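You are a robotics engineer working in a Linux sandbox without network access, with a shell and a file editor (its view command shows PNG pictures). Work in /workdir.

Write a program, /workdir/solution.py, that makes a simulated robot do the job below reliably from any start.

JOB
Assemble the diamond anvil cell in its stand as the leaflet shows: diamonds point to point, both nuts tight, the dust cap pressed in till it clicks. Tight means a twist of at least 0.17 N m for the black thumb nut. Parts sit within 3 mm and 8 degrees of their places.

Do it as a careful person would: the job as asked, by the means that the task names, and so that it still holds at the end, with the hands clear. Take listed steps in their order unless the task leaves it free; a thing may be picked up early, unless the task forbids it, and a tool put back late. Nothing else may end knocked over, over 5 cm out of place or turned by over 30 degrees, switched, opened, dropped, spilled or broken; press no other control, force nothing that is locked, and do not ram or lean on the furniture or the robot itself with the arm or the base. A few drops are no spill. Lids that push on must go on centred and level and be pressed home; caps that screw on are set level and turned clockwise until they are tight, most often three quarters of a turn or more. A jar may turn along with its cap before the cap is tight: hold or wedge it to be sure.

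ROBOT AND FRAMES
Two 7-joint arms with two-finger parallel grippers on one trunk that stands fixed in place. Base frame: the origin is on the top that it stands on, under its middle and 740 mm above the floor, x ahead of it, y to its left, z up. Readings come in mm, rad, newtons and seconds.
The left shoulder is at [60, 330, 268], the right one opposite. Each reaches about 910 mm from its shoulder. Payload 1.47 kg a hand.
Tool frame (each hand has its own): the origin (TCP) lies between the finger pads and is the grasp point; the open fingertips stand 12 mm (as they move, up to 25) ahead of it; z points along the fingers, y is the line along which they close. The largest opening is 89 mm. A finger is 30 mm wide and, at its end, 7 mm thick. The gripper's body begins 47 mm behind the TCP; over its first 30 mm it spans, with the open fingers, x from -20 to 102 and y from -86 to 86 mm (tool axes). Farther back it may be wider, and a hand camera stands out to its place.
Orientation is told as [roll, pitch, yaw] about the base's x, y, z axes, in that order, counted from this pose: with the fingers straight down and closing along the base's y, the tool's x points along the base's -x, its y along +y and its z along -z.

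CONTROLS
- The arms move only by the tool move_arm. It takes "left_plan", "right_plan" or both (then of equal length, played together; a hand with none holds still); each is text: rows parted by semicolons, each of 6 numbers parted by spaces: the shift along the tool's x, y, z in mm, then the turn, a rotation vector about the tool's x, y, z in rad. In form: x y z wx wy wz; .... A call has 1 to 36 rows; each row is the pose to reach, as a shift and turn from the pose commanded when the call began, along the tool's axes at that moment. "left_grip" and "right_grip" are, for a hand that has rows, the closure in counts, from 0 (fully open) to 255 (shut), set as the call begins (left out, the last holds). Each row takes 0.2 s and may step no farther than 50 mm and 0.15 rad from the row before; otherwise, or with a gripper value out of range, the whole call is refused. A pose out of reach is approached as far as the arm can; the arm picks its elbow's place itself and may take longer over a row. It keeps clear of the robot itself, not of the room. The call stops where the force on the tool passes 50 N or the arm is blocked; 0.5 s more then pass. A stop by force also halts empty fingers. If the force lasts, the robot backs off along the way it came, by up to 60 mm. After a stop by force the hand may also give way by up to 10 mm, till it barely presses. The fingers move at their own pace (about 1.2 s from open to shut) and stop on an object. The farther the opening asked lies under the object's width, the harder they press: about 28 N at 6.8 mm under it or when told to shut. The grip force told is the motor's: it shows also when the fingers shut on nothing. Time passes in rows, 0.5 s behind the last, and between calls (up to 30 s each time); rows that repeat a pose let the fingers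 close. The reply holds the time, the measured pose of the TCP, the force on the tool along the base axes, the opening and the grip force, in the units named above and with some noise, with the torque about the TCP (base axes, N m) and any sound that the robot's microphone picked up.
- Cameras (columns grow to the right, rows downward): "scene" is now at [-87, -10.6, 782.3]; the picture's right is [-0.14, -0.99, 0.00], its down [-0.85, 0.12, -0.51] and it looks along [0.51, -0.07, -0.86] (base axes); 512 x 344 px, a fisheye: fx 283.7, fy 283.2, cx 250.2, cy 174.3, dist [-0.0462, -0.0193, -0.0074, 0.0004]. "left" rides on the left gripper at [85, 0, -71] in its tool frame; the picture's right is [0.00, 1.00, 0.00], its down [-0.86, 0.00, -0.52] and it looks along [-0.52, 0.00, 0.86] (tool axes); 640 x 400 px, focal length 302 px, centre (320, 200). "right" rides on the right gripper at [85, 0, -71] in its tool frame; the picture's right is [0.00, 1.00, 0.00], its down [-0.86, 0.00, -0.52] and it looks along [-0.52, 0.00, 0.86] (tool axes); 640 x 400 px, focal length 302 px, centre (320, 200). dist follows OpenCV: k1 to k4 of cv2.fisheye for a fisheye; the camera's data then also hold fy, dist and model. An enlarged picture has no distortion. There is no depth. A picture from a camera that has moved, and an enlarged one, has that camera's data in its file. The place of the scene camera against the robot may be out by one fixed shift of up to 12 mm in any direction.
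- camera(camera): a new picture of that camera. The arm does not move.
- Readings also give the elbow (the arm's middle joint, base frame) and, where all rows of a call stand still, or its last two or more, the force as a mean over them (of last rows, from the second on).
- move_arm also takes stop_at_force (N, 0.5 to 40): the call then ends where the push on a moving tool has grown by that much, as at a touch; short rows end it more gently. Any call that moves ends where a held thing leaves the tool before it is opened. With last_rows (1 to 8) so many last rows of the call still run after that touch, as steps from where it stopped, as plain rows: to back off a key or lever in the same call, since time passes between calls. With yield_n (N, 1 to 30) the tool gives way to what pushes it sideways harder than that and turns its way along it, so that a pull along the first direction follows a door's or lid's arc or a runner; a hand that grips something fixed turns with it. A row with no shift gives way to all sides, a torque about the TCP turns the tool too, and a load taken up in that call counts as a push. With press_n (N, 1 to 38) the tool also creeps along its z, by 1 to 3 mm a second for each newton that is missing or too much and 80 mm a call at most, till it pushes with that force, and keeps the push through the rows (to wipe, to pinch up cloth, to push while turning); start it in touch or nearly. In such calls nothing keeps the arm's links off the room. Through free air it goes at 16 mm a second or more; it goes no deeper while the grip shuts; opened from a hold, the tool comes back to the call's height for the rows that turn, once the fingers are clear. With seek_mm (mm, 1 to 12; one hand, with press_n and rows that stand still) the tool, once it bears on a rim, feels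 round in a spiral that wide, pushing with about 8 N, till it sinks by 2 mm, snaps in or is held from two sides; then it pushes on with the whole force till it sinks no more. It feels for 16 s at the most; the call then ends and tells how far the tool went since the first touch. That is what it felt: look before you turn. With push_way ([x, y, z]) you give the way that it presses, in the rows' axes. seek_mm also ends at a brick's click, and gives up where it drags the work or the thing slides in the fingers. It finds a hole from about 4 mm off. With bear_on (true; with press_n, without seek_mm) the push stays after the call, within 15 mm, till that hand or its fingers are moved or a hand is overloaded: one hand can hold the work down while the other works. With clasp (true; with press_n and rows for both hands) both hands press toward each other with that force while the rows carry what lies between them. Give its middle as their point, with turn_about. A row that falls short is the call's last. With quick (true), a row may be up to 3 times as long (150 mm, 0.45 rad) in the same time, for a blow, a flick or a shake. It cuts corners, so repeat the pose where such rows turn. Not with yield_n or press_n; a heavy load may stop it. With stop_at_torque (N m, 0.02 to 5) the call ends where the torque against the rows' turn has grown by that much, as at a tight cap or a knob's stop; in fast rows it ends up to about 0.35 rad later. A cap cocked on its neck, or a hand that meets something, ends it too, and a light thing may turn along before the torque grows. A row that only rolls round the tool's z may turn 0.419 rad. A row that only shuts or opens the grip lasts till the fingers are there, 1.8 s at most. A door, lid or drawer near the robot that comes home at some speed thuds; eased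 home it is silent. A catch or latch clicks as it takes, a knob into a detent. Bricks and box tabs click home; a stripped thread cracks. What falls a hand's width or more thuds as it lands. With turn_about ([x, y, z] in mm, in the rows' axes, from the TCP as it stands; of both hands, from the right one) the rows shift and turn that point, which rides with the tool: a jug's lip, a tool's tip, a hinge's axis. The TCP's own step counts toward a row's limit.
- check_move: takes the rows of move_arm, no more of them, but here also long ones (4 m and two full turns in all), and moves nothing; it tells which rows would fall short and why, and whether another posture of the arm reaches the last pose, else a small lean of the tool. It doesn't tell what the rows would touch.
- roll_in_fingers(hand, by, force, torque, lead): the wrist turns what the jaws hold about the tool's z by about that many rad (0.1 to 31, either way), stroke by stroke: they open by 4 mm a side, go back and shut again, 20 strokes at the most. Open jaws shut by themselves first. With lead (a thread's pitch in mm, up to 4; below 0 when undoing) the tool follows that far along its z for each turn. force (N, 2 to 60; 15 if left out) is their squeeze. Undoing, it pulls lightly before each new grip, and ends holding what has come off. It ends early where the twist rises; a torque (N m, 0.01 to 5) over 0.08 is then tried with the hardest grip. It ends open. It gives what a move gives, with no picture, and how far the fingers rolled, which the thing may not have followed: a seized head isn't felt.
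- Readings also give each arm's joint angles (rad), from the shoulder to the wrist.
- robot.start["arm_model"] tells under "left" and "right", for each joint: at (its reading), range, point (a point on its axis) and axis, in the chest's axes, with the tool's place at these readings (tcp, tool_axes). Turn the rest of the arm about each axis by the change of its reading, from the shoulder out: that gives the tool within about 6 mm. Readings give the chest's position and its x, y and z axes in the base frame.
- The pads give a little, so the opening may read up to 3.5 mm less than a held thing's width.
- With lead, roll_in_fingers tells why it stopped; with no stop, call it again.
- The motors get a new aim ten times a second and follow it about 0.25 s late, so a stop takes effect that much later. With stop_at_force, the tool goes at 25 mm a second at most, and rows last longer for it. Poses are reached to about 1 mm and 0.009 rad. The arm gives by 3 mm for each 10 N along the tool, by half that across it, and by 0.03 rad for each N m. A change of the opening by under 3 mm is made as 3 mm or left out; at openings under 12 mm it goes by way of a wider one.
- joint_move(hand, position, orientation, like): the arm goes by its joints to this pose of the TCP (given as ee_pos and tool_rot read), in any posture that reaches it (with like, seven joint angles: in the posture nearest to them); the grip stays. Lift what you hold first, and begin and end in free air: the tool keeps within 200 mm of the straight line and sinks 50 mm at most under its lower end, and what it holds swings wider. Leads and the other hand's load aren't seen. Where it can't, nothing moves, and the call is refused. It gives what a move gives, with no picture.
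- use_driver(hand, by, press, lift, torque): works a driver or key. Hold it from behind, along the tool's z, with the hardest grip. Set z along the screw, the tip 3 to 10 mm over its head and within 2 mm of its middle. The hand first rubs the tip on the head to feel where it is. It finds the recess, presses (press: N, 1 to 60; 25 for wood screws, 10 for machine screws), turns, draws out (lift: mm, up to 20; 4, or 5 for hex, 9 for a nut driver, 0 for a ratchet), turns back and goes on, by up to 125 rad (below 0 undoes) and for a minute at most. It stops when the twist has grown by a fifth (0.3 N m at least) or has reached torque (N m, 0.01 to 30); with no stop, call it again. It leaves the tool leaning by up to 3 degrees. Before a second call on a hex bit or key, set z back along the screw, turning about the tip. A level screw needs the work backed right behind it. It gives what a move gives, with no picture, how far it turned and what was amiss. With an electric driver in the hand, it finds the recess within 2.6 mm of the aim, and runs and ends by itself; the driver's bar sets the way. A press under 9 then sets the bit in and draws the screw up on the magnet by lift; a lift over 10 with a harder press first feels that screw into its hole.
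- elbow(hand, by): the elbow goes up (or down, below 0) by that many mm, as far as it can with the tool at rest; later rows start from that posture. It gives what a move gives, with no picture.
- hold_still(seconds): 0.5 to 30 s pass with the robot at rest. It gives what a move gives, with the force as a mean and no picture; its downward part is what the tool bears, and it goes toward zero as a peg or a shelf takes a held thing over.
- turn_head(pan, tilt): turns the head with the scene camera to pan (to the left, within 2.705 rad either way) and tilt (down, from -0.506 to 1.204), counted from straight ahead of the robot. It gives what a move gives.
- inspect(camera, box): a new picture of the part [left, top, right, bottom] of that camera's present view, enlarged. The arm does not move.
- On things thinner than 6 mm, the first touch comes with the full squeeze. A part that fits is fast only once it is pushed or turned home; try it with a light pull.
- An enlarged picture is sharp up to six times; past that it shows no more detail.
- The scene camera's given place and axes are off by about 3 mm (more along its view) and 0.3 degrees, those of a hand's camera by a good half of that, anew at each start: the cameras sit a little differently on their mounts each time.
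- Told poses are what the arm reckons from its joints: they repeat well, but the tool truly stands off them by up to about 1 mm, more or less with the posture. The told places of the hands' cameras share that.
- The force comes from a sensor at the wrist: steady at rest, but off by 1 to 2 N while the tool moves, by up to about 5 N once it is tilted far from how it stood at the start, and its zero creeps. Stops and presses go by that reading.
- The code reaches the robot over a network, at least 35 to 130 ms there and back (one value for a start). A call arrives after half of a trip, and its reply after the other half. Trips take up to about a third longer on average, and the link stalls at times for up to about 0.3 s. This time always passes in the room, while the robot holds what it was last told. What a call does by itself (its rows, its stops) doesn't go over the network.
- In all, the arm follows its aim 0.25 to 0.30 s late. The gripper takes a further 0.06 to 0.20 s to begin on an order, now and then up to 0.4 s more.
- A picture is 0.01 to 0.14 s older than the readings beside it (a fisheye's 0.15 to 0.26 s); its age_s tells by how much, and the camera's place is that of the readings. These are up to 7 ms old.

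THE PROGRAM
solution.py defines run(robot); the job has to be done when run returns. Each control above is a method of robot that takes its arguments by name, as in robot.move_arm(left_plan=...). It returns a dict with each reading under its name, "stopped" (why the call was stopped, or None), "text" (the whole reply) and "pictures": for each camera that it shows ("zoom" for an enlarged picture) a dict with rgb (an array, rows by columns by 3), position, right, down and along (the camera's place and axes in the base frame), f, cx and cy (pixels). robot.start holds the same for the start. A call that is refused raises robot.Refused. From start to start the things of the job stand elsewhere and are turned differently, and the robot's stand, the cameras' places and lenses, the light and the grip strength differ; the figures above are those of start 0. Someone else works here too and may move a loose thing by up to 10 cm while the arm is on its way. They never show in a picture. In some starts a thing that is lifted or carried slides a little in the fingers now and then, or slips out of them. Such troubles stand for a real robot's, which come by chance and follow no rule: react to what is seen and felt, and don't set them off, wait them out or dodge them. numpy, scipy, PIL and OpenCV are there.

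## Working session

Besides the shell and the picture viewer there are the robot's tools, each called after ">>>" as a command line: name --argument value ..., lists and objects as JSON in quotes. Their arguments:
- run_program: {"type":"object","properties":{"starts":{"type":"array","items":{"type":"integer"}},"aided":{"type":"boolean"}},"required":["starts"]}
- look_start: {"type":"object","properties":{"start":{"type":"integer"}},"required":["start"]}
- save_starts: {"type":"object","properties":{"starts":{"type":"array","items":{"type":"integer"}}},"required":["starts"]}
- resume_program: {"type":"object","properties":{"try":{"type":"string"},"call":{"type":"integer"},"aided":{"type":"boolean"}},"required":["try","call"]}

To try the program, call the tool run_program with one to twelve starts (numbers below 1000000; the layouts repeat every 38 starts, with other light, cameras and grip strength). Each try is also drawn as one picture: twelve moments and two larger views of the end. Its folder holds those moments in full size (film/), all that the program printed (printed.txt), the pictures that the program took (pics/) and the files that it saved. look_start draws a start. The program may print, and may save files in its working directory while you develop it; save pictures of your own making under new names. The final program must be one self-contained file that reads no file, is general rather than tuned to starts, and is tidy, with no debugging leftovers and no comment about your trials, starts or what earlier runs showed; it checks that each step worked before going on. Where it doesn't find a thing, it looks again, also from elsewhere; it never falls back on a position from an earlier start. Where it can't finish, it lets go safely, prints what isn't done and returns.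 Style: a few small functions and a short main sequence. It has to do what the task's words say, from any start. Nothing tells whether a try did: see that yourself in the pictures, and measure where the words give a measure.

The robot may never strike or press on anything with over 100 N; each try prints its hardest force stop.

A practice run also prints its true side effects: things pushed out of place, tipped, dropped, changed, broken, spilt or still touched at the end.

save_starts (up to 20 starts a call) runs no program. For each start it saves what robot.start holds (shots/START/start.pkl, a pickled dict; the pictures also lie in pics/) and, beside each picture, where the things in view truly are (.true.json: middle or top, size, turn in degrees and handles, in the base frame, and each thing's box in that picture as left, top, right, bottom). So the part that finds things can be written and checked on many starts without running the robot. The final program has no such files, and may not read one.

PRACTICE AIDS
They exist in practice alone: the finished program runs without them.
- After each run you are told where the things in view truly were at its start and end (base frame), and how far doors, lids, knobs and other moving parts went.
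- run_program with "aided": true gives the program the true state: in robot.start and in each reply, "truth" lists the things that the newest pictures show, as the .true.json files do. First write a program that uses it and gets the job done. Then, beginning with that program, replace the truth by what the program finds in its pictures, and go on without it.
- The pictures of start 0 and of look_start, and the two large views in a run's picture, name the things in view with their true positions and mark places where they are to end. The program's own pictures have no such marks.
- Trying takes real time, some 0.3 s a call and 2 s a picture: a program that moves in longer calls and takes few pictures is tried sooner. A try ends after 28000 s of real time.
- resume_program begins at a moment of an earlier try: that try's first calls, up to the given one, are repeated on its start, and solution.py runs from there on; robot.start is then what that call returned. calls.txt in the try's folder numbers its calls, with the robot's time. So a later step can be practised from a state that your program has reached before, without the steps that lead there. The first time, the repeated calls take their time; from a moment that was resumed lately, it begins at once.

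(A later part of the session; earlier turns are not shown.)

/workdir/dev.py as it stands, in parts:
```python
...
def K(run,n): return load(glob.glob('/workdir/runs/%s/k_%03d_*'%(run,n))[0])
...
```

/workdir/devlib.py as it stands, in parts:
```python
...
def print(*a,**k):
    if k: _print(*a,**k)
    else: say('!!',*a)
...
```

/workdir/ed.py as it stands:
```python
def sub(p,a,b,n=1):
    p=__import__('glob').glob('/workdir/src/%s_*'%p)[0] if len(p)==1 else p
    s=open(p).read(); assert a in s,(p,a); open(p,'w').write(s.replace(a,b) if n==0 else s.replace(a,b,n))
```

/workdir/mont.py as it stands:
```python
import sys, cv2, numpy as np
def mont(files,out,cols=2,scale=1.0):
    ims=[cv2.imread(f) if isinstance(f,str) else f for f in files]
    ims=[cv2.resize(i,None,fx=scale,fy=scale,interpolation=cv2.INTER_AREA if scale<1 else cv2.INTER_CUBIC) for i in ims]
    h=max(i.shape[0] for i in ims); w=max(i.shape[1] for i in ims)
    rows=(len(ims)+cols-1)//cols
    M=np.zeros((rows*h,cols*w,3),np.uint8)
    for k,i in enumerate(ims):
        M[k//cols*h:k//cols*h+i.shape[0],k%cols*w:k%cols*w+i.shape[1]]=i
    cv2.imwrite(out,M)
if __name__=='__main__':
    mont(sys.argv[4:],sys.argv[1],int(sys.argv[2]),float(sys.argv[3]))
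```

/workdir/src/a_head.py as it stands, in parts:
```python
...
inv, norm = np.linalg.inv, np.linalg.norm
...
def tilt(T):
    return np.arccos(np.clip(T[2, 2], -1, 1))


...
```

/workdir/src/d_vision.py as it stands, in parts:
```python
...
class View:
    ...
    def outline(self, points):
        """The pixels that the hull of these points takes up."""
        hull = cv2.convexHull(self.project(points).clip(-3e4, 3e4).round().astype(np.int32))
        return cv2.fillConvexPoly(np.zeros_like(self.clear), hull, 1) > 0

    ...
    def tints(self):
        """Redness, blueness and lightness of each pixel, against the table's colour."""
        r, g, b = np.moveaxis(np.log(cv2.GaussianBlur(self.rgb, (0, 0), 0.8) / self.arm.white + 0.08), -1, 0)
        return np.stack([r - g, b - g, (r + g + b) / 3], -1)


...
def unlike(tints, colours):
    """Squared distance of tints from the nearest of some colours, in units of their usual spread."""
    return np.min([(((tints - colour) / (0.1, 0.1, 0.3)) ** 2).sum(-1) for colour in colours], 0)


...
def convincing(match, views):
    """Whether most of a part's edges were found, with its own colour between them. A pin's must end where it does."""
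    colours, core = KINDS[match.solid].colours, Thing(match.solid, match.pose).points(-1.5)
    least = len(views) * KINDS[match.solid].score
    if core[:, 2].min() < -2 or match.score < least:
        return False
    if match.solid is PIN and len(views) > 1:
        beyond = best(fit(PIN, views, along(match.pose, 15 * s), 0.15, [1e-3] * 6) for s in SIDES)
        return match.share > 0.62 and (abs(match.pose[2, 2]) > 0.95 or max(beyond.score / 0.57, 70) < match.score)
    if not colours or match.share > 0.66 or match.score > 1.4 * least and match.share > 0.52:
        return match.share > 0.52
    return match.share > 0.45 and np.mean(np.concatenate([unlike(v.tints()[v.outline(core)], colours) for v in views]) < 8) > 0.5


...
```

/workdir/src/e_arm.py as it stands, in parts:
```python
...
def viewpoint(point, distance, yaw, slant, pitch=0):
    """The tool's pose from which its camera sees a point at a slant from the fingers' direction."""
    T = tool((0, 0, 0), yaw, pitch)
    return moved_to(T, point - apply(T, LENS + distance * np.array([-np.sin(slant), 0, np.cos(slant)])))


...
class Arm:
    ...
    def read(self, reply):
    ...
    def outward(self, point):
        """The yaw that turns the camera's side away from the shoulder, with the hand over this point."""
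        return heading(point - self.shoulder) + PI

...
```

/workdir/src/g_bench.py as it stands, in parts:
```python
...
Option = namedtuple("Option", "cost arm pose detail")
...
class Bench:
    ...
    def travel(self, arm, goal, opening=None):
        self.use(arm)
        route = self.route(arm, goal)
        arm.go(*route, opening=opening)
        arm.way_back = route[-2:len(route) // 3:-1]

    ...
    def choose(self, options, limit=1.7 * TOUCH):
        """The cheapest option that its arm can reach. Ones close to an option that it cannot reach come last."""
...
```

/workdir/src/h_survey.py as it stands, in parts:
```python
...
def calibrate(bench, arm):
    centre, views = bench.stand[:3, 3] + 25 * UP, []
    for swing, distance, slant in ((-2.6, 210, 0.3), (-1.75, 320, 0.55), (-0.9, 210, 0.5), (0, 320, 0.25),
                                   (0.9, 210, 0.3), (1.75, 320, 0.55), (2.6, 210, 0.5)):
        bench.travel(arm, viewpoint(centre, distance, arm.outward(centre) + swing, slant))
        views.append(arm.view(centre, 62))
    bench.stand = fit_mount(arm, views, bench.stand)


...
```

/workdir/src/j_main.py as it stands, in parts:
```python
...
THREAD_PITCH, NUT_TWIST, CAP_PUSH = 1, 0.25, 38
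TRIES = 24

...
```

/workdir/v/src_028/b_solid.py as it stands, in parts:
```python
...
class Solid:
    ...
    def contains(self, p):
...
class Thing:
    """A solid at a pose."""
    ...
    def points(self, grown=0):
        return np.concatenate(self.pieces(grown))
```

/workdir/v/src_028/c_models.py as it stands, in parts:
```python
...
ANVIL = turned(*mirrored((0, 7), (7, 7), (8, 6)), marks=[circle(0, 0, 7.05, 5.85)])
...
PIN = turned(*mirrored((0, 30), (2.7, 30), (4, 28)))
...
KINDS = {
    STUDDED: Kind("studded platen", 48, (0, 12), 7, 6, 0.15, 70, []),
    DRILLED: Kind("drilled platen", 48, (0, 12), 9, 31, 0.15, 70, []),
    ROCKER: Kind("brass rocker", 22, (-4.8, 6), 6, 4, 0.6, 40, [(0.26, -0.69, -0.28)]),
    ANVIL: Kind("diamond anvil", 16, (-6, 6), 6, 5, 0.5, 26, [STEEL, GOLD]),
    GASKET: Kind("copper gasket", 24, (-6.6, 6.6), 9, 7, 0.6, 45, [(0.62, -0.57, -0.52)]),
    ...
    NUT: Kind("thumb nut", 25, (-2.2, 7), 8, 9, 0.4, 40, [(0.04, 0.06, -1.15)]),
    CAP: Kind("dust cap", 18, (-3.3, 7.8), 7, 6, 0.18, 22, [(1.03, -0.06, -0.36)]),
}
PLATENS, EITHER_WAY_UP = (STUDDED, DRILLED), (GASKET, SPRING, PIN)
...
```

```bash
cd /workdir && export OMP_NUM_THREADS=1 OPENBLAS_NUM_THREADS=1 && cp -r src v/src_030 && cat > t30.py <<'E'
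from dev import *
import re
rows=[]
for d in sorted(glob.glob('runs/02[578]_*')+glob.glob('runs/030_*')):
    try: L=open(d+'/log.txt').read()
    except: continue
    for m in re.finditer(r'examine k(\d+) .*\| (.*)',L):
        n=int(m[1]); items=re.findall(r'([A-Z]+):(-?\d+)/([\d.]+)(x?)',m[2])
        cand=[(i,it) for i,it in enumerate(items) if globals()[it[0]] not in (*PLATENS,PIN) and float(it[2])>0.42 and float(it[1])>0.25*2*KINDS[globals()[it[0]]].score]
        if not cand or any(not it[3] for it in items): continue
        try: k=K(d[5:],n)
        except Exception as e: continue
        if len(k['matches'])!=len(items): 
            items=items[-len(k['matches']):]
        for i,it in cand:
            if i>=len(k['matches']): continue
            s,T=k['matches'][i]; solid=globals()[s]
            if s!=it[0]: continue
            w=KINDS[solid].name.split()[-1]
            t=min([t for t in k['truth'] if w in t['name'] and 'size' in t and 'board' not in t['name'] and 'leaflet' not in t['name']],key=lambda t:norm(T[:3,3]-t['centre']),default=None)
            err=norm(T[:3,3]-t['centre']) if t else 99
            core=Thing(solid,T).points(-1.5)
            if k['views'][0].arm.white is None: continue
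            col=np.mean(np.concatenate([unlike(v.tints()[v.outline(core)], KINDS[solid].colours) for v in k['views']])<8)
            rows.append((s,float(it[1])/2/KINDS[solid].score,float(it[2]),col,err,t['tilt'] if t else -1,np.degrees(tilt(T)),core[:,2].min(),d[5:],n))
for r in sorted(rows):
    if r[3]>0.3 or r[4]<4: print('%s %.2f %.2f col %.2f err %.1f tilt %d/%d low %.1f %s %d'%r)
print(len(rows))
E
python3 t30.py
```

```text
ANVIL 0.27 0.43 col 0.65 err 179.2 tilt 77/65 low 18.7 028_start5 199
ANVIL 0.27 0.44 col 0.37 err 124.4 tilt 0/78 low 16.6 030_start9 69
ANVIL 0.27 0.44 col 0.37 err 124.4 tilt 0/78 low 16.6 030_start9 69
ANVIL 0.27 0.44 col 0.81 err 124.7 tilt 0/78 low 16.7 030_start9 30
ANVIL 0.27 0.44 col 0.81 err 124.7 tilt 0/78 low 16.7 030_start9 30
ANVIL 0.27 0.45 col 0.77 err 148.0 tilt 0/148 low 28.0 030_start2 26
ANVIL 0.27 0.62 col 0.56 err 120.1 tilt 77/74 low 10.1 028_start5 228
ANVIL 0.27 0.63 col 0.64 err 179.9 tilt 77/68 low 6.7 028_start5 244
ANVIL 0.29 0.44 col 0.72 err 48.5 tilt 0/61 low 14.1 028_start5 160
ANVIL 0.29 0.44 col 0.72 err 27.0 tilt 0/94 low 21.8 025_start4 65
ANVIL 0.29 0.45 col 0.39 err 362.4 tilt 0/59 low -3.5 030_start14 90
ANVIL 0.29 0.45 col 0.39 err 149.6 tilt 90/136 low 30.0 030_start8 33
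ANVIL 0.29 0.45 col 1.00 err 184.4 tilt 77/158 low 3.3 028_start5 240
ANVIL 0.29 0.48 col 0.92 err 359.1 tilt 0/83 low -5.3 030_start9 41
ANVIL 0.29 0.49 col 0.40 err 122.5 tilt 0/61 low 10.8 030_start14 63
ANVIL 0.29 0.50 col 0.54 err 102.7 tilt 90/62 low 13.4 028_start8 32
ANVIL 0.31 0.45 col 0.37 err 90.9 tilt 90/137 low 30.2 028_start7 117
ANVIL 0.31 0.45 col 0.68 err 50.0 tilt 0/66 low 13.5 028_start5 181
ANVIL 0.31 0.46 col 0.35 err 144.5 tilt 0/64 low 14.8 028_start6 96
ANVIL 0.31 0.46 col 0.40 err 123.6 tilt 0/76 low 16.2 030_start9 43
ANVIL 0.31 0.46 col 0.40 err 123.6 tilt 0/76 low 16.2 030_start9 43
ANVIL 0.31 0.47 col 0.96 err 308.0 tilt 77/97 low -3.7 028_start5 183
ANVIL 0.31 0.48 col 0.54 err 46.8 tilt 90/61 low 14.1 028_start8 81
ANVIL 0.33 0.43 col 0.33 err 97.3 tilt 180/73 low 10.7 028_start8 23
ANVIL 0.33 0.46 col 0.45 err 239.1 tilt 180/60 low -4.7 028_start7 160
ANVIL 0.33 0.54 col 0.51 err 143.7 tilt 75/75 low -3.6 030_start16 161
ANVIL 0.33 0.66 col 0.69 err 107.4 tilt 77/71 low 8.7 028_start5 243
ANVIL 0.35 0.44 col 0.83 err 99.0 tilt -1/59 low -9.1 025_start4 107
ANVIL 0.35 0.46 col 0.65 err 49.4 tilt 0/64 low 13.2 028_start5 198
ANVIL 0.35 0.47 col 0.94 err 358.4 tilt 0/83 low -3.0 030_start9 54
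ANVIL 0.35 0.49 col 0.49 err 252.4 tilt 75/77 low -2.5 030_start16 118
ANVIL 0.35 0.49 col 0.50 err 132.7 tilt 75/66 low -5.6 030_start16 134
ANVIL 0.37 0.43 col 0.59 err 173.2 tilt 180/88 low 8.4 028_start2 179
ANVIL 0.37 0.44 col 0.63 err 99.0 tilt -1/96 low -7.3 025_start4 85
ANVIL 0.37 0.44 col 0.73 err 263.7 tilt 180/101 low 16.1 030_start14 34
ANVIL 0.37 0.44 col 0.96 err 186.2 tilt 180/171 low 9.2 025_start4 62
ANVIL 0.37 0.46 col 0.49 err 71.2 tilt 90/136 low 29.9 028_start8 75
ANVIL 0.37 0.54 col 0.46 err 102.6 tilt 77/76 low 5.8 028_start5 200
ANVIL 0.37 0.55 col 0.51 err 252.6 tilt 75/81 low -3.6 030_start16 160
ANVIL 0.38 0.44 col 0.69 err 368.7 tilt 179/90 low 7.4 025_start4 92
ANVIL 0.38 0.48 col 0.40 err 361.3 tilt 0/59 low -3.9 030_start14 12
ANVIL 0.38 0.62 col 0.44 err 89.5 tilt 77/81 low 3.8 028_start5 223
ANVIL 0.40 0.45 col 0.58 err 173.8 tilt 180/90 low 6.7 028_start2 200
ANVIL 0.40 0.45 col 0.61 err 143.8 tilt 0/103 low 19.4 028_start5 175
ANVIL 0.40 0.45 col 0.98 err 49.6 tilt 77/177 low 8.9 028_start5 220
ANVIL 0.40 0.53 col 0.50 err 324.4 tilt 0/91 low -5.4 030_start9 45
ANVIL 0.42 0.46 col 0.44 err 317.3 tilt 0/94 low 5.4 030_start9 32
ANVIL 0.42 0.49 col 0.65 err 49.4 tilt 0/65 low 12.9 028_start5 227
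ANVIL 0.42 0.54 col 0.44 err 363.1 tilt 0/82 low -4.1 030_start14 59
ANVIL 0.44 0.46 col 0.97 err 99.0 tilt -1/179 low 9.5 030_start16 145
ANVIL 0.44 0.46 col 0.97 err 99.0 tilt -1/179 low 9.5 030_start16 145
ANVIL 0.44 0.46 col 0.97 err 74.0 tilt 180/170 low 8.8 028_start8 80
ANVIL 0.46 0.45 col 0.61 err 173.2 tilt 180/80 low 6.6 028_start2 189
ANVIL 0.46 0.46 col 0.36 err 100.2 tilt 180/81 low 9.1 030_start9 63
ANVIL 0.46 0.46 col 0.50 err 99.0 tilt -1/63 low 142.3 025_start4 102
ANVIL 0.46 0.46 col 0.55 err 99.0 tilt -1/93 low 8.4 028_start2 167
ANVIL 0.46 0.46 col 0.96 err 145.4 tilt 179/178 low 9.8 025_start4 113
ANVIL 0.46 0.46 col 0.97 err 49.6 tilt 77/178 low 9.2 028_start5 143
ANVIL 0.46 0.46 col 0.98 err 49.4 tilt 77/177 low 9.3 028_start5 192
ANVIL 0.46 0.47 col 0.63 err 292.1 tilt 0/100 low 6.1 030_start9 31
ANVIL 0.46 0.47 col 0.97 err 185.9 tilt 179/172 low 9.7 025_start4 114
ANVIL 0.46 0.58 col 0.47 err 321.1 tilt 0/84 low -6.0 030_start9 58
ANVIL 0.48 0.47 col 0.32 err 389.1 tilt 179/99 low 4.0 025_start4 94
ANVIL 0.48 0.47 col 0.81 err 374.6 tilt 180/125 low -10.3 025_start4 64
ANVIL 0.48 0.48 col 0.52 err 293.5 tilt 0/95 low 4.7 030_start9 70
ANVIL 0.48 0.50 col 0.82 err 49.1 tilt 0/61 low 13.8 028_start5 159
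ANVIL 0.48 0.54 col 0.94 err 359.0 tilt 0/80 low -4.5 030_start9 28
ANVIL 0.50 0.55 col 0.93 err 358.8 tilt 0/93 low -5.1 030_start9 67
ANVIL 0.52 0.47 col 0.55 err 99.0 tilt -1/87 low 10.8 030_start16 146
ANVIL 0.52 0.48 col 0.96 err 132.5 tilt 163/168 low 9.0 028_start2 113
ANVIL 0.52 0.48 col 0.97 err 99.0 tilt -1/177 low 9.3 025_start4 122
ANVIL 0.52 0.56 col 0.41 err 11.7 tilt 110/57 low 35.8 030_start16 165
ANVIL 0.54 0.48 col 0.96 err 99.0 tilt -1/179 low 10.1 025_start4 106
ANVIL 0.54 0.49 col 0.83 err 221.2 tilt 0/55 low -9.4 030_start14 33
ANVIL 0.56 0.47 col 0.41 err 315.7 tilt 0/81 low 7.2 030_start9 71
ANVIL 0.56 0.48 col 0.80 err 372.4 tilt 179/116 low -6.9 025_start4 74
ANVIL 0.56 0.48 col 0.97 err 99.0 tilt -1/179 low 9.5 030_start16 144
ANVIL 0.56 0.48 col 0.97 err 99.0 tilt -1/179 low 9.5 030_start16 144
ANVIL 0.56 0.49 col 0.45 err 411.8 tilt 179/103 low -9.2 025_start4 116
ANVIL 0.56 0.49 col 0.96 err 122.0 tilt 110/179 low 9.6 030_start16 117
ANVIL 0.56 0.49 col 0.96 err 122.0 tilt 110/179 low 9.6 030_start16 117
ANVIL 0.56 0.49 col 0.97 err 99.0 tilt -1/177 low 9.3 025_start4 81
ANVIL 0.56 0.49 col 0.97 err 145.5 tilt 180/179 low 9.9 025_start4 61
ANVIL 0.56 0.50 col 0.95 err 174.2 tilt 163/171 low 9.2 028_start2 112
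ANVIL 0.58 0.47 col 0.98 err 99.0 tilt -1/69 low 6.1 025_start4 108
ANVIL 0.58 0.49 col 0.70 err 373.8 tilt 179/120 low -9.7 025_start4 115
ANVIL 0.58 0.49 col 0.98 err 49.6 tilt 77/179 low 9.6 028_start5 172
ANVIL 0.58 0.50 col 0.91 err 99.0 tilt -1/122 low -10.9 025_start4 99
ANVIL 0.60 0.48 col 0.59 err 293.1 tilt 0/89 low 7.6 030_start9 57
ANVIL 0.62 0.50 col 0.96 err 99.0 tilt -1/179 low 9.8 025_start4 121
ANVIL 0.62 0.72 col 0.43 err 241.0 tilt 90/71 low 5.0 028_start8 19
ANVIL 0.63 0.50 col 0.96 err 99.0 tilt -1/179 low 10.0 025_start4 98
ANVIL 0.65 0.59 col 0.78 err 85.5 tilt 0/68 low -0.5 028_start5 158
ANVIL 0.67 0.50 col 0.54 err 292.0 tilt 0/81 low 6.8 030_start9 44
ANVIL 0.69 0.52 col 0.95 err 99.0 tilt -1/179 low 10.2 025_start4 105
ANVIL 0.71 0.52 col 0.86 err 49.6 tilt 77/179 low 9.7 028_start5 234
ANVIL 0.71 0.52 col 0.95 err 186.3 tilt 179/179 low 10.3 025_start4 75
ANVIL 0.73 0.52 col 0.96 err 99.0 tilt -1/179 low 9.8 025_start4 82
ANVIL 0.73 0.53 col 0.96 err 99.0 tilt -1/179 low 10.3 025_start4 97
ANVIL 0.73 0.53 col 0.97 err 49.6 tilt 77/179 low 9.8 028_start5 206
ANVIL 0.73 0.64 col 0.50 err 99.0 tilt -1/69 low -2.1 030_start16 148
ANVIL 0.79 0.54 col 0.97 err 56.2 tilt 180/179 low 9.9 028_start8 83
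ANVIL 0.81 0.54 col 0.96 err 186.2 tilt 179/179 low 10.2 025_start4 90
ANVIL 0.81 0.54 col 1.00 err 1.1 tilt 163/164 low 9.4 030_start16 40
ANVIL 0.81 0.55 col 0.97 err 145.3 tilt 179/179 low 10.4 025_start4 89
ANVIL 0.83 0.57 col 0.76 err 0.5 tilt 180/179 low 55.5 030_start3 53
ANVIL 0.85 0.55 col 0.97 err 145.3 tilt 179/179 low 10.2 025_start4 73
ANVIL 0.85 0.55 col 1.00 err 1.2 tilt 163/164 low 9.4 030_start16 40
ANVIL 0.85 0.56 col 1.00 err 1.3 tilt 180/179 low 13.3 025_start0 13
ANVIL 0.87 0.58 col 0.76 err 0.6 tilt 180/178 low 55.4 030_start3 53
ANVIL 0.88 0.60 col 0.87 err 1.3 tilt 90/89 low 1.8 028_start8 77
ANVIL 0.90 0.57 col 1.00 err 1.2 tilt 180/179 low 13.0 025_start0 38
ANVIL 0.90 0.57 col 1.00 err 1.2 tilt 180/179 low 13.0 025_start0 38
ANVIL 0.90 0.60 col 0.86 err 1.2 tilt 90/89 low 1.8 028_start8 77
ANVIL 0.92 0.55 col 0.65 err 99.0 tilt -1/70 low -7.7 025_start4 101
ANVIL 0.98 0.59 col 1.00 err 1.1 tilt 180/178 low 12.7 030_start14 18
ANVIL 1.00 0.56 col 0.58 err 99.0 tilt -1/69 low -9.2 025_start4 109
CAP 0.55 0.55 col 0.38 err 21.5 tilt 0/128 low -2.4 030_start9 62
CAP 0.70 0.48 col 0.96 err 0.4 tilt 0/0 low 9.3 030_start3 106
CAP 0.75 0.49 col 0.96 err 0.5 tilt 0/0 low 9.5 030_start3 106
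CAP 0.84 0.51 col 0.95 err 0.1 tilt 0/0 low 9.0 030_start3 110
CAP 0.89 0.51 col 0.95 err 0.1 tilt 0/1 low 9.0 030_start3 110
GASKET 0.72 0.57 col 0.58 err 1.8 tilt 70/109 low 36.5 030_start16 139
NUT 0.28 0.44 col 0.41 err 439.7 tilt 0/61 low -5.0 030_start16 118
NUT 0.31 0.76 col 0.32 err 251.5 tilt 90/66 low 4.9 028_start5 182
NUT 0.36 0.45 col 0.32 err 396.2 tilt 0/61 low -1.4 030_start9 44
NUT 0.40 0.43 col 0.39 err 244.4 tilt 90/105 low 13.7 028_start5 202
NUT 0.42 0.44 col 0.55 err 99.0 tilt -1/56 low -5.8 025_start4 109
NUT 0.44 0.44 col 0.43 err 308.6 tilt 0/74 low 12.8 028_start2 143
NUT 0.54 0.52 col 0.46 err 429.2 tilt 0/61 low -6.2 030_start16 160
ROCKER 0.30 0.44 col 0.73 err 15.1 tilt 36/123 low 9.3 030_start14 82
ROCKER 0.66 0.51 col 0.86 err 0.7 tilt 36/35 low 0.8 030_start14 53
ROCKER 0.70 0.52 col 0.86 err 0.7 tilt 36/34 low 1.2 030_start14 9
ROCKER 0.72 0.51 col 0.87 err 0.9 tilt 29/28 low 1.0 030_start8 19
ROCKER 0.74 0.49 col 0.91 err 0.9 tilt 0/1 low 8.7 028_start5 112
ROCKER 0.74 0.53 col 0.86 err 0.8 tilt 36/34 low 0.7 030_start14 53
ROCKER 0.75 0.52 col 0.87 err 1.1 tilt 29/28 low 0.7 028_start8 7
ROCKER 0.81 0.55 col 0.86 err 0.8 tilt 36/35 low 1.2 030_start14 56
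ROCKER 0.84 0.51 col 0.92 err 1.3 tilt 0/2 low 9.3 028_start5 103
ROCKER 0.85 0.55 col 0.86 err 1.0 tilt 36/35 low 1.6 030_start14 45
ROCKER 0.86 0.54 col 0.87 err 0.9 tilt 29/28 low 1.0 030_start8 19
ROCKER 0.88 0.52 col 0.91 err 0.9 tilt 0/1 low 8.7 028_start5 112
ROCKER 0.88 0.52 col 0.92 err 1.2 tilt 0/1 low 9.3 028_start5 103
ROCKER 0.89 0.56 col 0.86 err 1.0 tilt 36/35 low 0.7 030_start14 86
ROCKER 0.89 0.56 col 0.86 err 0.9 tilt 36/35 low 1.5 030_start14 45
ROCKER 0.90 0.57 col 0.86 err 1.4 tilt 36/35 low 1.9 030_start14 73
ROCKER 0.94 0.65 col 0.89 err 99.0 tilt -1/179 low 1.1 028_start16 115
ROCKER 0.95 0.55 col 0.89 err 0.9 tilt 29/28 low 0.8 025_start8 7
ROCKER 0.97 0.54 col 0.92 err 0.8 tilt 0/1 low 8.2 030_start5 7
ROCKER 0.97 0.57 col 0.87 err 0.6 tilt 29/29 low 1.4 028_start8 31
SPRING 0.29 0.49 col 0.30 err 104.2 tilt 0/62 low 15.0 028_start8 81
SPRING 0.29 0.52 col 1.00 err 170.5 tilt 46/76 low 4.4 028_start5 200
SPRING 0.38 0.83 col 0.75 err 158.5 tilt 46/81 low -7.3 028_start5 223
SPRING 0.40 0.86 col 0.96 err 161.5 tilt 46/105 low -8.5 028_start5 241
443
```

```bash
cd /workdir && python3 - <<'E'
from ed import sub
sub('d','''    least = len(views) * KINDS[match.solid].score
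    if core[:, 2].min() < -2 or match.score < least:
        return False
''','''    strength = match.score / len(views) / KINDS[match.solid].score
    sunk = any(thing.solid.contains((inv(thing.pose) @ match.pose)[:3, 3]) for thing in views[0].blockers)
    if core[:, 2].min() < -2 or strength < (0.7 if colours else 1) or sunk and match.solid is ANVIL:
        return False
''')
sub('d','''    if not colours or match.share > 0.66 or match.score > 1.4 * least and match.share > 0.52:
''','''    if not colours or strength > 1 and match.share > 0.66 or strength > 1.4 and match.share > 0.52:
''')
sub('c','6, 4, 0.6, 40,','6, 4, 0.6, 36,')
sub('c','0.18, 22,','0.18, 20,')
sub('h','''        bench.travel(arm, viewpoint(centre, distance, arm.outward(centre) + swing, slant))
''','''        bench.travel(arm, bench.choose(Option(-share - way / 600, arm, viewpoint(centre, way, arm.outward(centre) + share * swing, slant), None)
                                       for share, way in product((1, 0.75, 0.5, 0), (distance, 210))).pose)
''')
sub('j','TRIES = 24','TRIES = 40')
E
cat lg; grep -n '!!' runs/030_start{2,3,7,8,9,16}/log.txt | cut -c9-150
```

```text
#!/bin/bash
sed -n "/$2/,\$p" /workdir/runs/$1/log.txt | sed -E "s/move_arm //; s/stop_at_force/sf/; s/ +/ /g; s/; the commanded[^']*//; s/,? ?'(hardest press|stops so far)[^}]*//; s/\{\}//g; s/(right|left) hand would fall short: [^(]*//; s/'stopped': //; s/the (right|left) tool went since the first touch/went/" | awk '/^ no:/{n++; if(n>1) next} !/^ no:/{if(n>1) print " (" n " no)"; n=0} {print}' | cut -c1-${W:-170}
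_start2/log.txt:54:!! diamond anvil: the right arm dropped
_start2/log.txt:92:!! diamond anvil: the right arm dropped
_start2/log.txt:134:!! guide pin: the right arm dropped
_start2/log.txt:161:!! guide pin: the right arm dropped
_start2/log.txt:171:!! guide pin: it is not in sight
_start2/log.txt:207:!! drilled platen: it does not go into its seat
_start2/log.txt:257:!! dust cap: the right arm stopped in row 20 (right hand): the arm was blocked (arm near the robot's body); the commanded 
_start2/log.txt:279:!! dust cap: the left arm fell short
_start2/log.txt:311:!! dust cap: the right arm dropped
_start3/log.txt:25:!! studded platen: the left arm dropped
_start3/log.txt:32:!! studded platen: it is not in sight
_start3/log.txt:83:!! copper gasket: the right arm dropped
_start3/log.txt:121:!! guide pin: the right arm dropped
_start3/log.txt:130:!! diamond anvil: it is not in sight
_start3/log.txt:155:!! guide pin: the right arm dropped
_start3/log.txt:193:!! drilled platen: it does not go into its seat
_start3/log.txt:224:!! dust cap: the right arm dropped
_start3/log.txt:233:!! dust cap: the fingers met something on the way down
_start3/log.txt:242:!! dust cap: the fingers met something on the way down
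_start3/log.txt:251:!! dust cap: the fingers met something on the way down
_start3/log.txt:265:!! dust cap: it is not in sight
_start3/log.txt:280:!! dust cap: it is not in sight
_start3/log.txt:287:!! dust cap: it is not in sight
_start3/log.txt:293:!! Not done: place dust cap
_start7/log.txt:37:!! brass rocker: the right arm dropped
_start7/log.txt:97:!! guide pin: the right arm dropped
_start7/log.txt:121:!! guide pin: it is not in sight
_start7/log.txt:131:!! guide pin: it is not in sight
_start7/log.txt:144:!! guide pin: the fingers met something on the way down
_start7/log.txt:160:!! guide pin: the fingers met something on the way down
_start7/log.txt:170:!! guide pin: it is not in sight
_start7/log.txt:180:!! guide pin: it is not in sight
_start7/log.txt:190:!! guide pin: it is not in sight
_start7/log.txt:200:!! guide pin: it is not in sight
_start7/log.txt:210:!! Not done: place guide pin
_start7/log.txt:211:!! Not done: place drilled platen
_start7/log.txt:212:!! Not done: place dust cap
_start8/log.txt:32:!! brass rocker: it is not in sight
_start8/log.txt:44:!! brass rocker: the right arm dropped
_start8/log.txt:65:!! diamond anvil: it is not in sight
_start8/log.txt:79:!! diamond anvil: the right arm dropped
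_start8/log.txt:129:!! guide pin: the right arm dropped
_start8/log.txt:178:!! guide pin: the right arm dropped
_start8/log.txt:221:!! dust cap: the right arm dropped
_start8/log.txt:242:!! dust cap: there is no room for the hand
_start9/log.txt:25:!! studded platen: the left arm dropped
_start9/log.txt:32:!! studded platen: it is not in sight
_start9/log.txt:57:!! brass rocker: the right arm dropped
_start9/log.txt:68:!! brass rocker: it is not in sight
_start9/log.txt:77:!! brass rocker: it is not in sight
_start9/log.txt:87:!! brass rocker: it is not in sight
_start9/log.txt:96:!! brass rocker: it is not in sight
_start9/log.txt:106:!! brass rocker: it is not in sight
_start9/log.txt:115:!! brass rocker: it is not in sight
_start9/log.txt:125:!! brass rocker: it is not in sight
_start9/log.txt:134:!! Not done: place brass rocker
_start9/log.txt:135:!! Not done: place diamond anvil
_start9/log.txt:136:!! Not done: place copper gasket
_start9/log.txt:137:!! Not done: place diamond anvil
_start9/log.txt:138:!! Not done: place guide pin
_start9/log.txt:139:!! Not done: place guide pin
_start9/log.txt:140:!! Not done: place drilled platen
_start9/log.txt:141:!! Not done: place dust cap
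_start16/log.txt:37:!! brass rocker: the right arm dropped
_start16/log.txt:85:!! diamond anvil: the right arm dropped
_start16/log.txt:94:!! diamond anvil: it is not in sight
_start16/log.txt:120:!! guide pin: the right arm dropped
_start16/log.txt:139:!! guide pin: there is no room for the hand
_start16/log.txt:163:!! guide pin: it is not in sight
_start16/log.txt:177:!! guide pin: there is no room for the hand
_start16/log.txt:181:!! guide pin: the right arm dropped
_start16/log.txt:191:!! guide pin: it is not in sight
_start16/log.txt:201:!! guide pin: it is not in sight
_start16/log.txt:211:!! guide pin: it is not in sight
_start16/log.txt:221:!! guide pin: it is not in sight
_start16/log.txt:257:!! drilled platen: it does not go into its seat
_start16/log.txt:265:!! diamond anvil: it is not in sight
_start16/log.txt:275:!! diamond anvil: it is not in sight
_start16/log.txt:285:!! diamond anvil: it is not in sight
_start16/log.txt:295:!! diamond anvil: it is not in sight
_start16/log.txt:305:!! diamond anvil: it is not in sight
_start16/log.txt:315:!! diamond anvil: it is not in sight
_start16/log.txt:325:!! diamond anvil: it is not in sight
_start16/log.txt:335:!! diamond anvil: it is not in sight
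_start16/log.txt:345:!! Not done: place diamond anvil
_start16/log.txt:346:!! Not done: place guide pin
_start16/log.txt:347:!! Not done: place guide pin
_start16/log.txt:348:!! Not done: place drilled platen
_start16/log.txt:349:!! Not done: place dust cap
```

```bash
cd /workdir && for s in 2 3 16; do echo "#### $s"; ./ev 030_start$s 'step 7 DRILLED' 34; done
```

```text
#### 2
== step 7 DRILLED call 639
 ex k74 [177.9 175.9 5.3] -> DRILLED [177.6 175.9 5.3] t6 h177 err [-0. -0. -0.7] true t7
 take_hold left cost 4.3 [170.9 172.7 30.9] lean [ 9.7 -17.6] yaw 42 hold phi 15 at [ 1.8 0. 26.6] w48 direct True 2s
 #649 {'sf': 5} [171.2, 172.2, 31.4]  w 53.9 
 insert left cost 1.5 [206.9 -47.5 91.7] lean [-4.6 14.3] yaw -161 0s
 in hand k75 [ 0.5 -0.1 -0.6] [ 0. -0.3 -0.1] err [ 0.6 -0.3 0.2] true t15 DRILLED:124/0.92
 stand k76 [ 0.4 -0.3 -0. ] 0.03
 insert left cost 1.4 [206.6 -48.1 91.2] lean [-4.5 14. ] yaw -161 0s
 #659 {'sf': 4} [204.5, -49.9, 134.1]  w 48.0 {'touch'}
 #660 {'press_n': 8, 'seek_mm': 3} [184.6, -56.1, 115.8]  w 48.0 {'stopped in row 3 (left hand): it sank and bears again, or is hel
 #661 {'sf': 4} [184.5, -56.2, 115.8]  w 48.0 {'touch'}
 #662 {'press_n': 8, 'seek_mm': 3} [177.0, -60.5, 109.4]  w 48.0 {'went': [-7.7, -3.8, -6.5]}
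 #663 {'sf': 4} [176.4, -59.7, 108.5]  w 48.0 {'touch'}
 #664 {'press_n': 8, 'seek_mm': 3} [175.9, -61.3, 108.2]  w 48.0 {'went': [-0.5, -0.3, -0.5]}
!! drilled platen: it does not go into its seat
-- survey DRILLED call 664
 set_down left cost 1.2 [348.2 -31.8 26.5] lean [13. 7.5] yaw 120 1s
 #668 {'sf': 4} [348.8, -30.8, 30.8]  w 48.0 
 #669 {'sf': 3} [347.8, -31.1, 28.1]  w 48.0 {'touch'}
look round k77
== step 4 ANVIL call 685
 ex k78 [202.3 -50.2 61. ] -> ANVIL [201.8 -50.5 62. ] t177 h-138 err [-0.3 -0.6 -0. ] true t180
== step 5 PIN call 692
 ex k79 [212.7 -29.3 52. ] -> PIN [210. -28.1 52. ] t5 h139 err [-0. -0.1 0. ] true t5
 stand k80 [-0.7 0.3 0. ] -0.02
== step 6 PIN call 704
 ex k81 [191.9 -71.1 52. ] -> PIN [191.3 -71.1 52.1] t0 h19 err [ 0.3 -0.1 0.1] true t0
== step 7 DRILLED call 710
 ex k82 [346.1 -28.3 2. ] -> DRILLED [343.5 -23.6 0.3] t0 h120 err [-0.6 0.4 0.3] true t0
 take_hold right cost -0.3 [343.4 -23.6 25.7] lean [-0.1 -0.2] yaw -60 hold phi 0 at [ 0. 0. 25.3] w48 direct True 0s
 #719 {'sf': 5} [343.2, -23.7, 25.4]  w 53.9 
 insert right cost -0.2 [201.5 -49.9 90.2] lean [-0.1 -0.1] yaw -162 0s
 in hand k83 [ 0. -0. -0.7] [0. 0.1 0.2] err [ 0.5 -0.2 0.3] true t0 DRILLED:146/0.92
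 stand k84 [ 0.2 -0.2 -0. ] 0.12
#### 3
== step 7 DRILLED call 588
 ex k73 [189. 114.7 7.9] -> DRILLED [189.4 114.7 7.9] t9 h-173 err [ 0.5 -0.4 -0.2] true t9
 take_hold left cost 1.4 [185.5 114.2 32.9] lean [ 1. -8.8] yaw 151 hold phi 0 at [ 0. 0. 25.3] w48 direct True 0s
 #598 {'sf': 5} [184.9, 114.2, 33.3]  w 54.2 
 insert left cost -0.2 [351. -5.8 90.8] lean [0.1 0. ] yaw 76 0s
 in hand k74 [-0. -0.2 -0.4] [0. 0. 0.] err [ 0.2 -0.1 0.7] true t1 DRILLED:144/0.91
 stand k75 [ 0.1 -0.4 -0. ] 0.08
 insert left cost -0.2 [350.9 -6.2 90.4] lean [0.2 0.1] yaw 76 0s
 #607 {'sf': 4} [353.1, -2.3, 134.5]  w 48.0 {'touch'}
 #608 {'press_n': 8, 'seek_mm': 3} [357.7, 15.7, 116.8]  w 48.0 {'stopped in row 3 (left hand): it sank and bears again, or is held 
 #609 {'sf': 4} [357.5, 15.8, 116.8]  w 48.0 {'touch'}
 #610 {'press_n': 8, 'seek_mm': 3} [356.0, 21.5, 109.4]  w 48.0 {'stopped in row 3 (left hand): it sank and bears again, or is held
 #611 {'sf': 4} [356.4, 21.2, 109.4]  w 48.0 {'touch'}
 #612 {'press_n': 8, 'seek_mm': 3} [356.9, 25.0, 108.6]  w 48.0 {'went': [-0.2, 4.1, -0.9]}
!! drilled platen: it does not go into its seat
-- survey DRILLED call 612
 set_down left cost 0.4 [213.6 -51.3 25.6] lean [0. 0.] yaw 105 1s
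 #616 {'sf': 4} [213.6, -51.5, 31.1]  w 48.0 
 #617 {'sf': 3} [214.1, -52.0, 26.6]  w 48.0 {'touch'}
look round k76
== step 4 ANVIL call 633
 ex k77 [351.3 -6.5 61. ] -> ANVIL [350.1 -5.1 61.6] t179 h-180 err [ 0.2 -0.1 -0.4] true t180
== step 5 PIN call 639
 ex k78 [339.2 13.4 52. ] -> PIN [338.5 14.1 52.1] t0 h-0 err [-0.5 0.1 0.1] true t0
== step 6 PIN call 645
 ex k79 [363.5 -26.4 52. ] -> PIN [363.1 -25.9 52.4] t0 h76 err [0.1 0.1 0.4] true t0
== step 7 DRILLED call 651
 ex k80 [214.6 -52.8 1.3] -> DRILLED [213.2 -48.8 0.1] t0 h105 err [0.2 0.3 0.1] true t0
 take_hold right cost 1.0 [213.2 -48.7 25.5] lean [-0.2 0.1] yaw -75 hold phi 0 at [ 0. 0. 25.3] w48 direct True 0s
 #660 {'sf': 5} [213.1, -48.7, 25.3]  w 54.2 
 insert right cost -0.2 [351.3 -6.6 90.1] lean [-0. 0.] yaw -104 0s
 in hand k81 [ 0. -0.1 -0.1] [-0.2 0.1 0. ] err [0.2 0.1 0.2] true t0 DRILLED:141/0.90
 stand k82 [-0.6 1.1 -0. ] 0.11
 insert right cost -0.2 [350.8 -5.6 89.9] lean [-0.1 0.2] yaw -104 0s
#### 16
== step 7 DRILLED call 869
 ex k109 [221.6 173.4 8.5] -> DRILLED [221.6 173.3 9. ] t0 h66 err [-0.4 0.3 1. ] true t0
 take_hold left cost 0.5 [221.7 173.3 34.3] lean [0. 0.1] yaw 66 hold phi 0 at [ 0. 0. 25.3] w48 direct True 0s
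 #880 {'sf': 5} [221.7, 172.8, 34.9]  w 53.9 
 insert left cost -0.3 [339.3 -49.7 91. ] lean [0. 0.1] yaw 111 0s
 in hand k110 [0.4 0. 0.8] [ 0.4 11.4 0.2] err [-0.1 -0.1 0.2] true t12 DRILLED:139/0.97
 stand k111 [-0.1 -1.1 -0. ] 0.25
 insert left cost 1.0 [341.2 -55.2 91.3] lean [10.5 4.6] yaw 112 0s
 #889 {'sf': 4} [340.9, -53.3, 130.2]  w 47.9 {'touch'}
 #890 {'press_n': 8, 'seek_mm': 3} [334.0, -36.3, 113.9]  w 47.9 {'stopped in row 3 (left hand): it sank and bears again, or is hel
 #891 {'sf': 4} [333.9, -36.1, 113.9]  w 47.9 {'touch'}
 #892 {'press_n': 8, 'seek_mm': 3} [330.3, -27.8, 110.5]  w 47.9 {'went': [-3.7, 8.6, -3.5]}
 #893 {'sf': 4} [330.6, -28.2, 109.3]  w 47.9 {'touch'}
 #894 {'press_n': 8, 'seek_mm': 3} [330.2, -29.7, 108.0]  w 47.9 {'went': [-2.0, 0.2, -0.2]}
!! drilled platen: it does not go into its seat
-- survey DRILLED call 894
 set_down left cost 0.4 [217.2 -78.5 27.7] lean [9.7 2.6] yaw 105 1s
 #898 {'sf': 4} [217.0, -78.4, 33.6]  w 47.9 
 #899 {'sf': 3} [217.5, -79.2, 29.2]  w 47.9 {'touch'}
look round k112
== step 4 ANVIL call 917
 ex k113 [338.8 -49.9 61. ] -> None
!! diamond anvil: it is not in sight
-- survey ANVIL call 923
look round k114
 ex k115 [338.7 -49.9 65. ] -> None
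 ex k116 [ 354 -232 14] -> None
 ex k117 [ 356 -186 14] -> None
 ex k118 [208 162 15] -> None
 ex k119 [194 -26 7] -> None
 ex k120 [226 -20 7] -> None
== step 4 ANVIL call 975
!! diamond anvil: it is not in sight
-- survey ANVIL call 975
```

```bash
cd /workdir && grep -E '#(607|608|609|610|611|612) ' runs/030_start3/log.txt | cut -c1-420; sed -n '603,612p' runs/030_start3/calls.txt | cut -c1-700; for d in runs/030_start8 runs/028_start{2,6,7,8,16} runs/025_start{0,1,11}; do echo $d; ./ev ${d#runs/} 'step 7 DRILLED' 10 | tail -3; done
```

```text
      #607 move_arm {'stop_at_force': 4} [353.1, -2.3, 134.5] F [-0.1, 3.2, -2.9] w 48.0 {'stopped': 'touch'}
      #608 move_arm {'press_n': 8, 'seek_mm': 3} [357.7, 15.7, 116.8] F [0.3, 0.2, -2.4] w 48.0 {'stopped': 'stopped in row 3 (left hand): it sank and bears again, or is held from two sides; the commanded pose is now the measured one', 'the left tool went since the first touch': [3.3, 16.9, -16.2]}
      #609 move_arm {'stop_at_force': 4} [357.5, 15.8, 116.8] F [-0.3, -0.1, -2.9] w 48.0 {'stopped': 'touch'}
      #610 move_arm {'press_n': 8, 'seek_mm': 3} [356.0, 21.5, 109.4] F [0.0, -0.1, -2.6] w 48.0 {'stopped': 'stopped in row 3 (left hand): it sank and bears again, or is held from two sides; the commanded pose is now the measured one', 'the left tool went since the first touch': [-1.7, 5.9, -7.2]}
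      #611 move_arm {'stop_at_force': 4} [356.4, 21.2, 109.4] F [0.8, -0.2, -2.2] w 48.0 {'stopped': 'touch'}
      #612 move_arm {'press_n': 8, 'seek_mm': 3} [356.9, 25.0, 108.6] F [-0.6, -2.2, 4.2] w 48.0 {'the left tool went since the first touch': [-0.2, 4.1, -0.9]}
603 1107.5 s inspect
604 1107.8 s inspect
605 1108.1 s check_move
606 1110.1 s move_arm
607 1111.1 s move_arm
608 1115.7 s move_arm
609 1116.8 s move_arm
610 1125.2 s move_arm
611 1126.3 s move_arm
612 1143.5 s move_arm
runs/030_start8
 insert left cost -0.1 [308.3 -46.2 89.7] lean [ 0.5 -0.2] yaw -176 0s
 #667 {'sf': 4} [308.4, -46.7, 90.2]  w 48.0 {'touch'}
== step 7 DRILLED call 669
runs/028_start2
runs/028_start6
runs/028_start7
runs/028_start8
runs/028_start16
runs/025_start0
 insert left cost 1.4 [312.8 -49.6 91.1] lean [ 5.7 13.9] yaw 159 0s
 #425 {'sf': 4} [313.2, -49.9, 91.6]  w 48.0 {'touch'}
== step 7 DRILLED call 427
runs/025_start1
 insert left cost 1.4 [340.8 3.8 93.6] lean [ 1. 15.1] yaw 174 0s
 #381 {'sf': 4} [340.9, 4.3, 94.0]  w 48.0 {'touch'}
== step 7 DRILLED call 383
runs/025_start11
 insert left cost 1.4 [302.9 -52.9 92.4] lean [15. -1.7] yaw 83 0s
 #340 {'sf': 4} [303.4, -52.5, 92.6]  w 48.1 {'touch'}
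== step 7 DRILLED call 342
```

```bash
cd /workdir && sed -n '224,266p' runs/030_start3/log.txt | grep -v 'no:' | cut -c1-190 | sed -E 's/ +/ /g' | head -32; echo; sed -n '245,282p' runs/030_start2/log.txt | grep -v 'no:' | cut -c1-200 | sed -E 's/ +/ /g'
```

```text
!! dust cap: the right arm dropped
-- survey CAP call 692 t 1287.3 real 1897 cpu 258
look round k85
 examine k86 [350.9 -6.3 84.5] -> None | CAP:-12/0.24x CAP:-56/0.09x
 examine k87 [ 348 -104 7] -> CAP [ 346.7 -105.7 8.8] t48 h47 err [-0.3 0.3 -0.2] true t49 | CAP:109/0.82 ROCKER:-23/0.27x GASKET:-92/0.21x SPRING:-34/0.24x NUT:-48/0.24x ANVIL:-11/0
== step 12 CAP call 718 t 1330.5 real 1961 cpu 273
 examine k88 [ 346.7 -105.7 8.8] -> CAP [ 346.9 -105.6 9.1] t49 h47 err [-0.1 0.4 0.1] true t49 | CAP:53/0.58 CAP:52/0.57
 take_hold right cost 57.7 [340. -97.5 34.8] lean [ -4.2 -36.7] yaw 32 hold phi 75 at [11.7 0. 25.2] w18 direct True 1s
 #730 move_arm {'stop_at_force': 5} [338.9, -95.8, 42.4] F [2.1, -0.1, -0.5] w 24.2 {'stopped': 'touch'}
!! dust cap: the fingers met something on the way down
-- survey CAP call 730 t 1360.0 real 1989 cpu 276
look round k89
 examine k90 [351.2 -6.7 84.5] -> None | CAP:-1/0.33x CAP:-53/0.08x
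 examine k91 [ 348 -106 7] -> CAP [ 346.8 -105.6 9.2] t50 h47 err [-0.2 0.4 0.2] true t49 | CAP:63/0.61 ROCKER:-14/0.30x GASKET:-53/0.24x SPRING:-16/0.30x NUT:-48/0.23x ANVIL:-7/0.3
== step 12 CAP call 763 t 1409.6 real 2052 cpu 291
 examine k92 [ 346.8 -105.6 9.2] -> CAP [ 346.7 -105.7 9.1] t49 h47 err [-0.3 0.3 0.1] true t49 | CAP:63/0.62 CAP:60/0.60
 take_hold right cost 60.5 [ 330.5 -105.7 26.4] lean [ 4.5 -48.7] yaw -145 hold phi 90 at [-2.8 0. 23.5] w18 direct False 1s
 #774 move_arm {'stop_at_force': 5} [329.6, -103.2, 32.8] F [3.0, 0.2, -1.4] w 24.2 {'stopped': 'touch'}
!! dust cap: the fingers met something on the way down
-- survey CAP call 774 t 1438.3 real 2079 cpu 294
look round k93
 examine k94 [351.3 -6.6 84.5] -> None | CAP:-10/0.25x CAP:-57/0.08x
 examine k95 [ 348 -106 7] -> CAP [ 346.9 -105.6 9.2] t49 h47 err [-0.1 0.4 0.2] true t49 | CAP:105/0.79 ROCKER:-21/0.27x GASKET:-107/0.18x SPRING:-14/0.31x NUT:-46/0.24x ANVIL:-6/0
== step 12 CAP call 803 t 1484.2 real 2141 cpu 308
 examine k96 [ 346.9 -105.6 9.2] -> CAP [ 346.8 -105.7 8.9] t49 h46 err [-0.2 0.3 -0.1] true t49 | CAP:96/0.75 CAP:93/0.74
 take_hold right cost 60.8 [ 329.7 -105.5 27.5] lean [-12.6 -23.5] yaw 29 hold phi 60 at [-9.6 0. 23.4] w18 direct False 1s
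 #812 move_arm {'stop_at_force': 5} [328.8, -103.4, 32.8] F [1.7, 0.0, -0.4] w 24.2 {'stopped': 'touch'}
!! dust cap: the fingers met something on the way down
-- survey CAP call 812 t 1514.7 real 2169 cpu 311
look round k97
 examine k98 [351.2 -6.5 84.5] -> None | CAP:-12/0.24x CAP:-57/0.08x
 examine k99 [ 348 -104 7] -> CAP [ 346.7 -105.7 8.8] t48 h47 err [-0.3 0.3 -0.2] true t49 | CAP:110/0.81 ROCKER:-15/0.30x GASKET:-103/0.19x SPRING:-12/0.31x NUT:-51/0.23x ANVIL:-8/0

 take_hold right cost 11.0 [ 80.8 -238.4 31.4] lean [-28.8 8.3] yaw -106 hold phi 30 at [-3.6 0. 27.9] w18 direct False 5s
 #770 move_arm {} [81.5, -228.7, 85.6] F [-1.0, 0.9, 0.0] w 23.9 {'stopped': "stopped in row 20 (right hand): the arm was blocked (arm near the robot's body); the commanded pose is now the measur
!! dust cap: the right arm stopped in row 20 (right hand): the arm was blocked (arm near the robot's body); the commanded pose is now the measured one
-- survey CAP call 770 t 1503.6 real 2304 cpu 283
look round k87
 examine k88 [202.2 -50. 84.5] -> None | CAP:-13/0.17x CAP:-64/0.08x
 examine k89 [ 74 -256 7] -> CAP [ 76.2 -254.8 9.2] t0 h-0 err [0.2 0.2 0.2] true t0 | CAP:103/0.75 ROCKER:2/0.36x GASKET:-46/0.26x SPRING:-30/0.25x NUT:-37/0.27x ANVIL:-1/0.35x
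== step 12 CAP call 799 t 1556.5 real 2361 cpu 292
 examine k90 [ 76.2 -254.8 9.2] -> CAP [ 76.1 -254.7 9.1] t0 h0 err [0.1 0.3 0.1] true t0 | CAP:128/0.85 CAP:128/0.85
 take_hold left cost 24.8 [ 80.6 -241.1 34.1] lean [-57. 18.6] yaw 72 hold phi 60 at [-14.4 0. 24.9] w18 direct True 4s
 #820 move_arm {} [80.4, -241.0, 113.4] F [-1.1, 0.1, -0.1] w 23.9 {'left hand out of reach, approached as far as the arm can': "row 5 (row 5: the arm would meet the robot's body; short by 12.0 m
 #821 move_arm {} [81.6, -240.3, 106.9] F [-0.8, 0.2, -0.1] w 23.9 {'left hand out of reach, approached as far as the arm can': "row 1 (row 1: the arm would meet the robot's body; short by 19.0 m
 #822 move_arm {} [81.5, -240.4, 107.1] F [-0.8, 0.2, 0.0] w 23.9 {'left hand out of reach, approached as far as the arm can': "row 1 (row 1: the arm would meet the robot's body; short by 43.0 mm
 #823 move_arm {} [81.5, -240.4, 107.1] F [-0.8, 0.1, 0.1] w 23.9 {'left hand out of reach, approached as far as the arm can': "row 1 (row 1: the arm would meet the robot's body; short by 43.0 mm
 #824 move_arm {} [81.5, -240.4, 107.1] F [-0.8, 0.1, 0.0] w 23.9 {'left hand out of reach, approached as far as the arm can': "row 1 (row 1: the arm would meet the robot's body; short by 7.0 mm 
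 #825 move_arm {} [80.5, -240.6, 113.1] F [-1.0, 0.2, -0.1] w 23.9 {'left hand out of reach, approached as far as the arm can': "row 1 (row 1: the arm would meet the robot's body; short by 23.0 m
!! dust cap: the left arm fell short
-- survey CAP call 829 t 1598.7 real 2404 cpu 297
look round k91
 examine k92 [202.3 -50.2 84.5] -> None | CAP:-3/0.32x CAP:-59/0.10x
```

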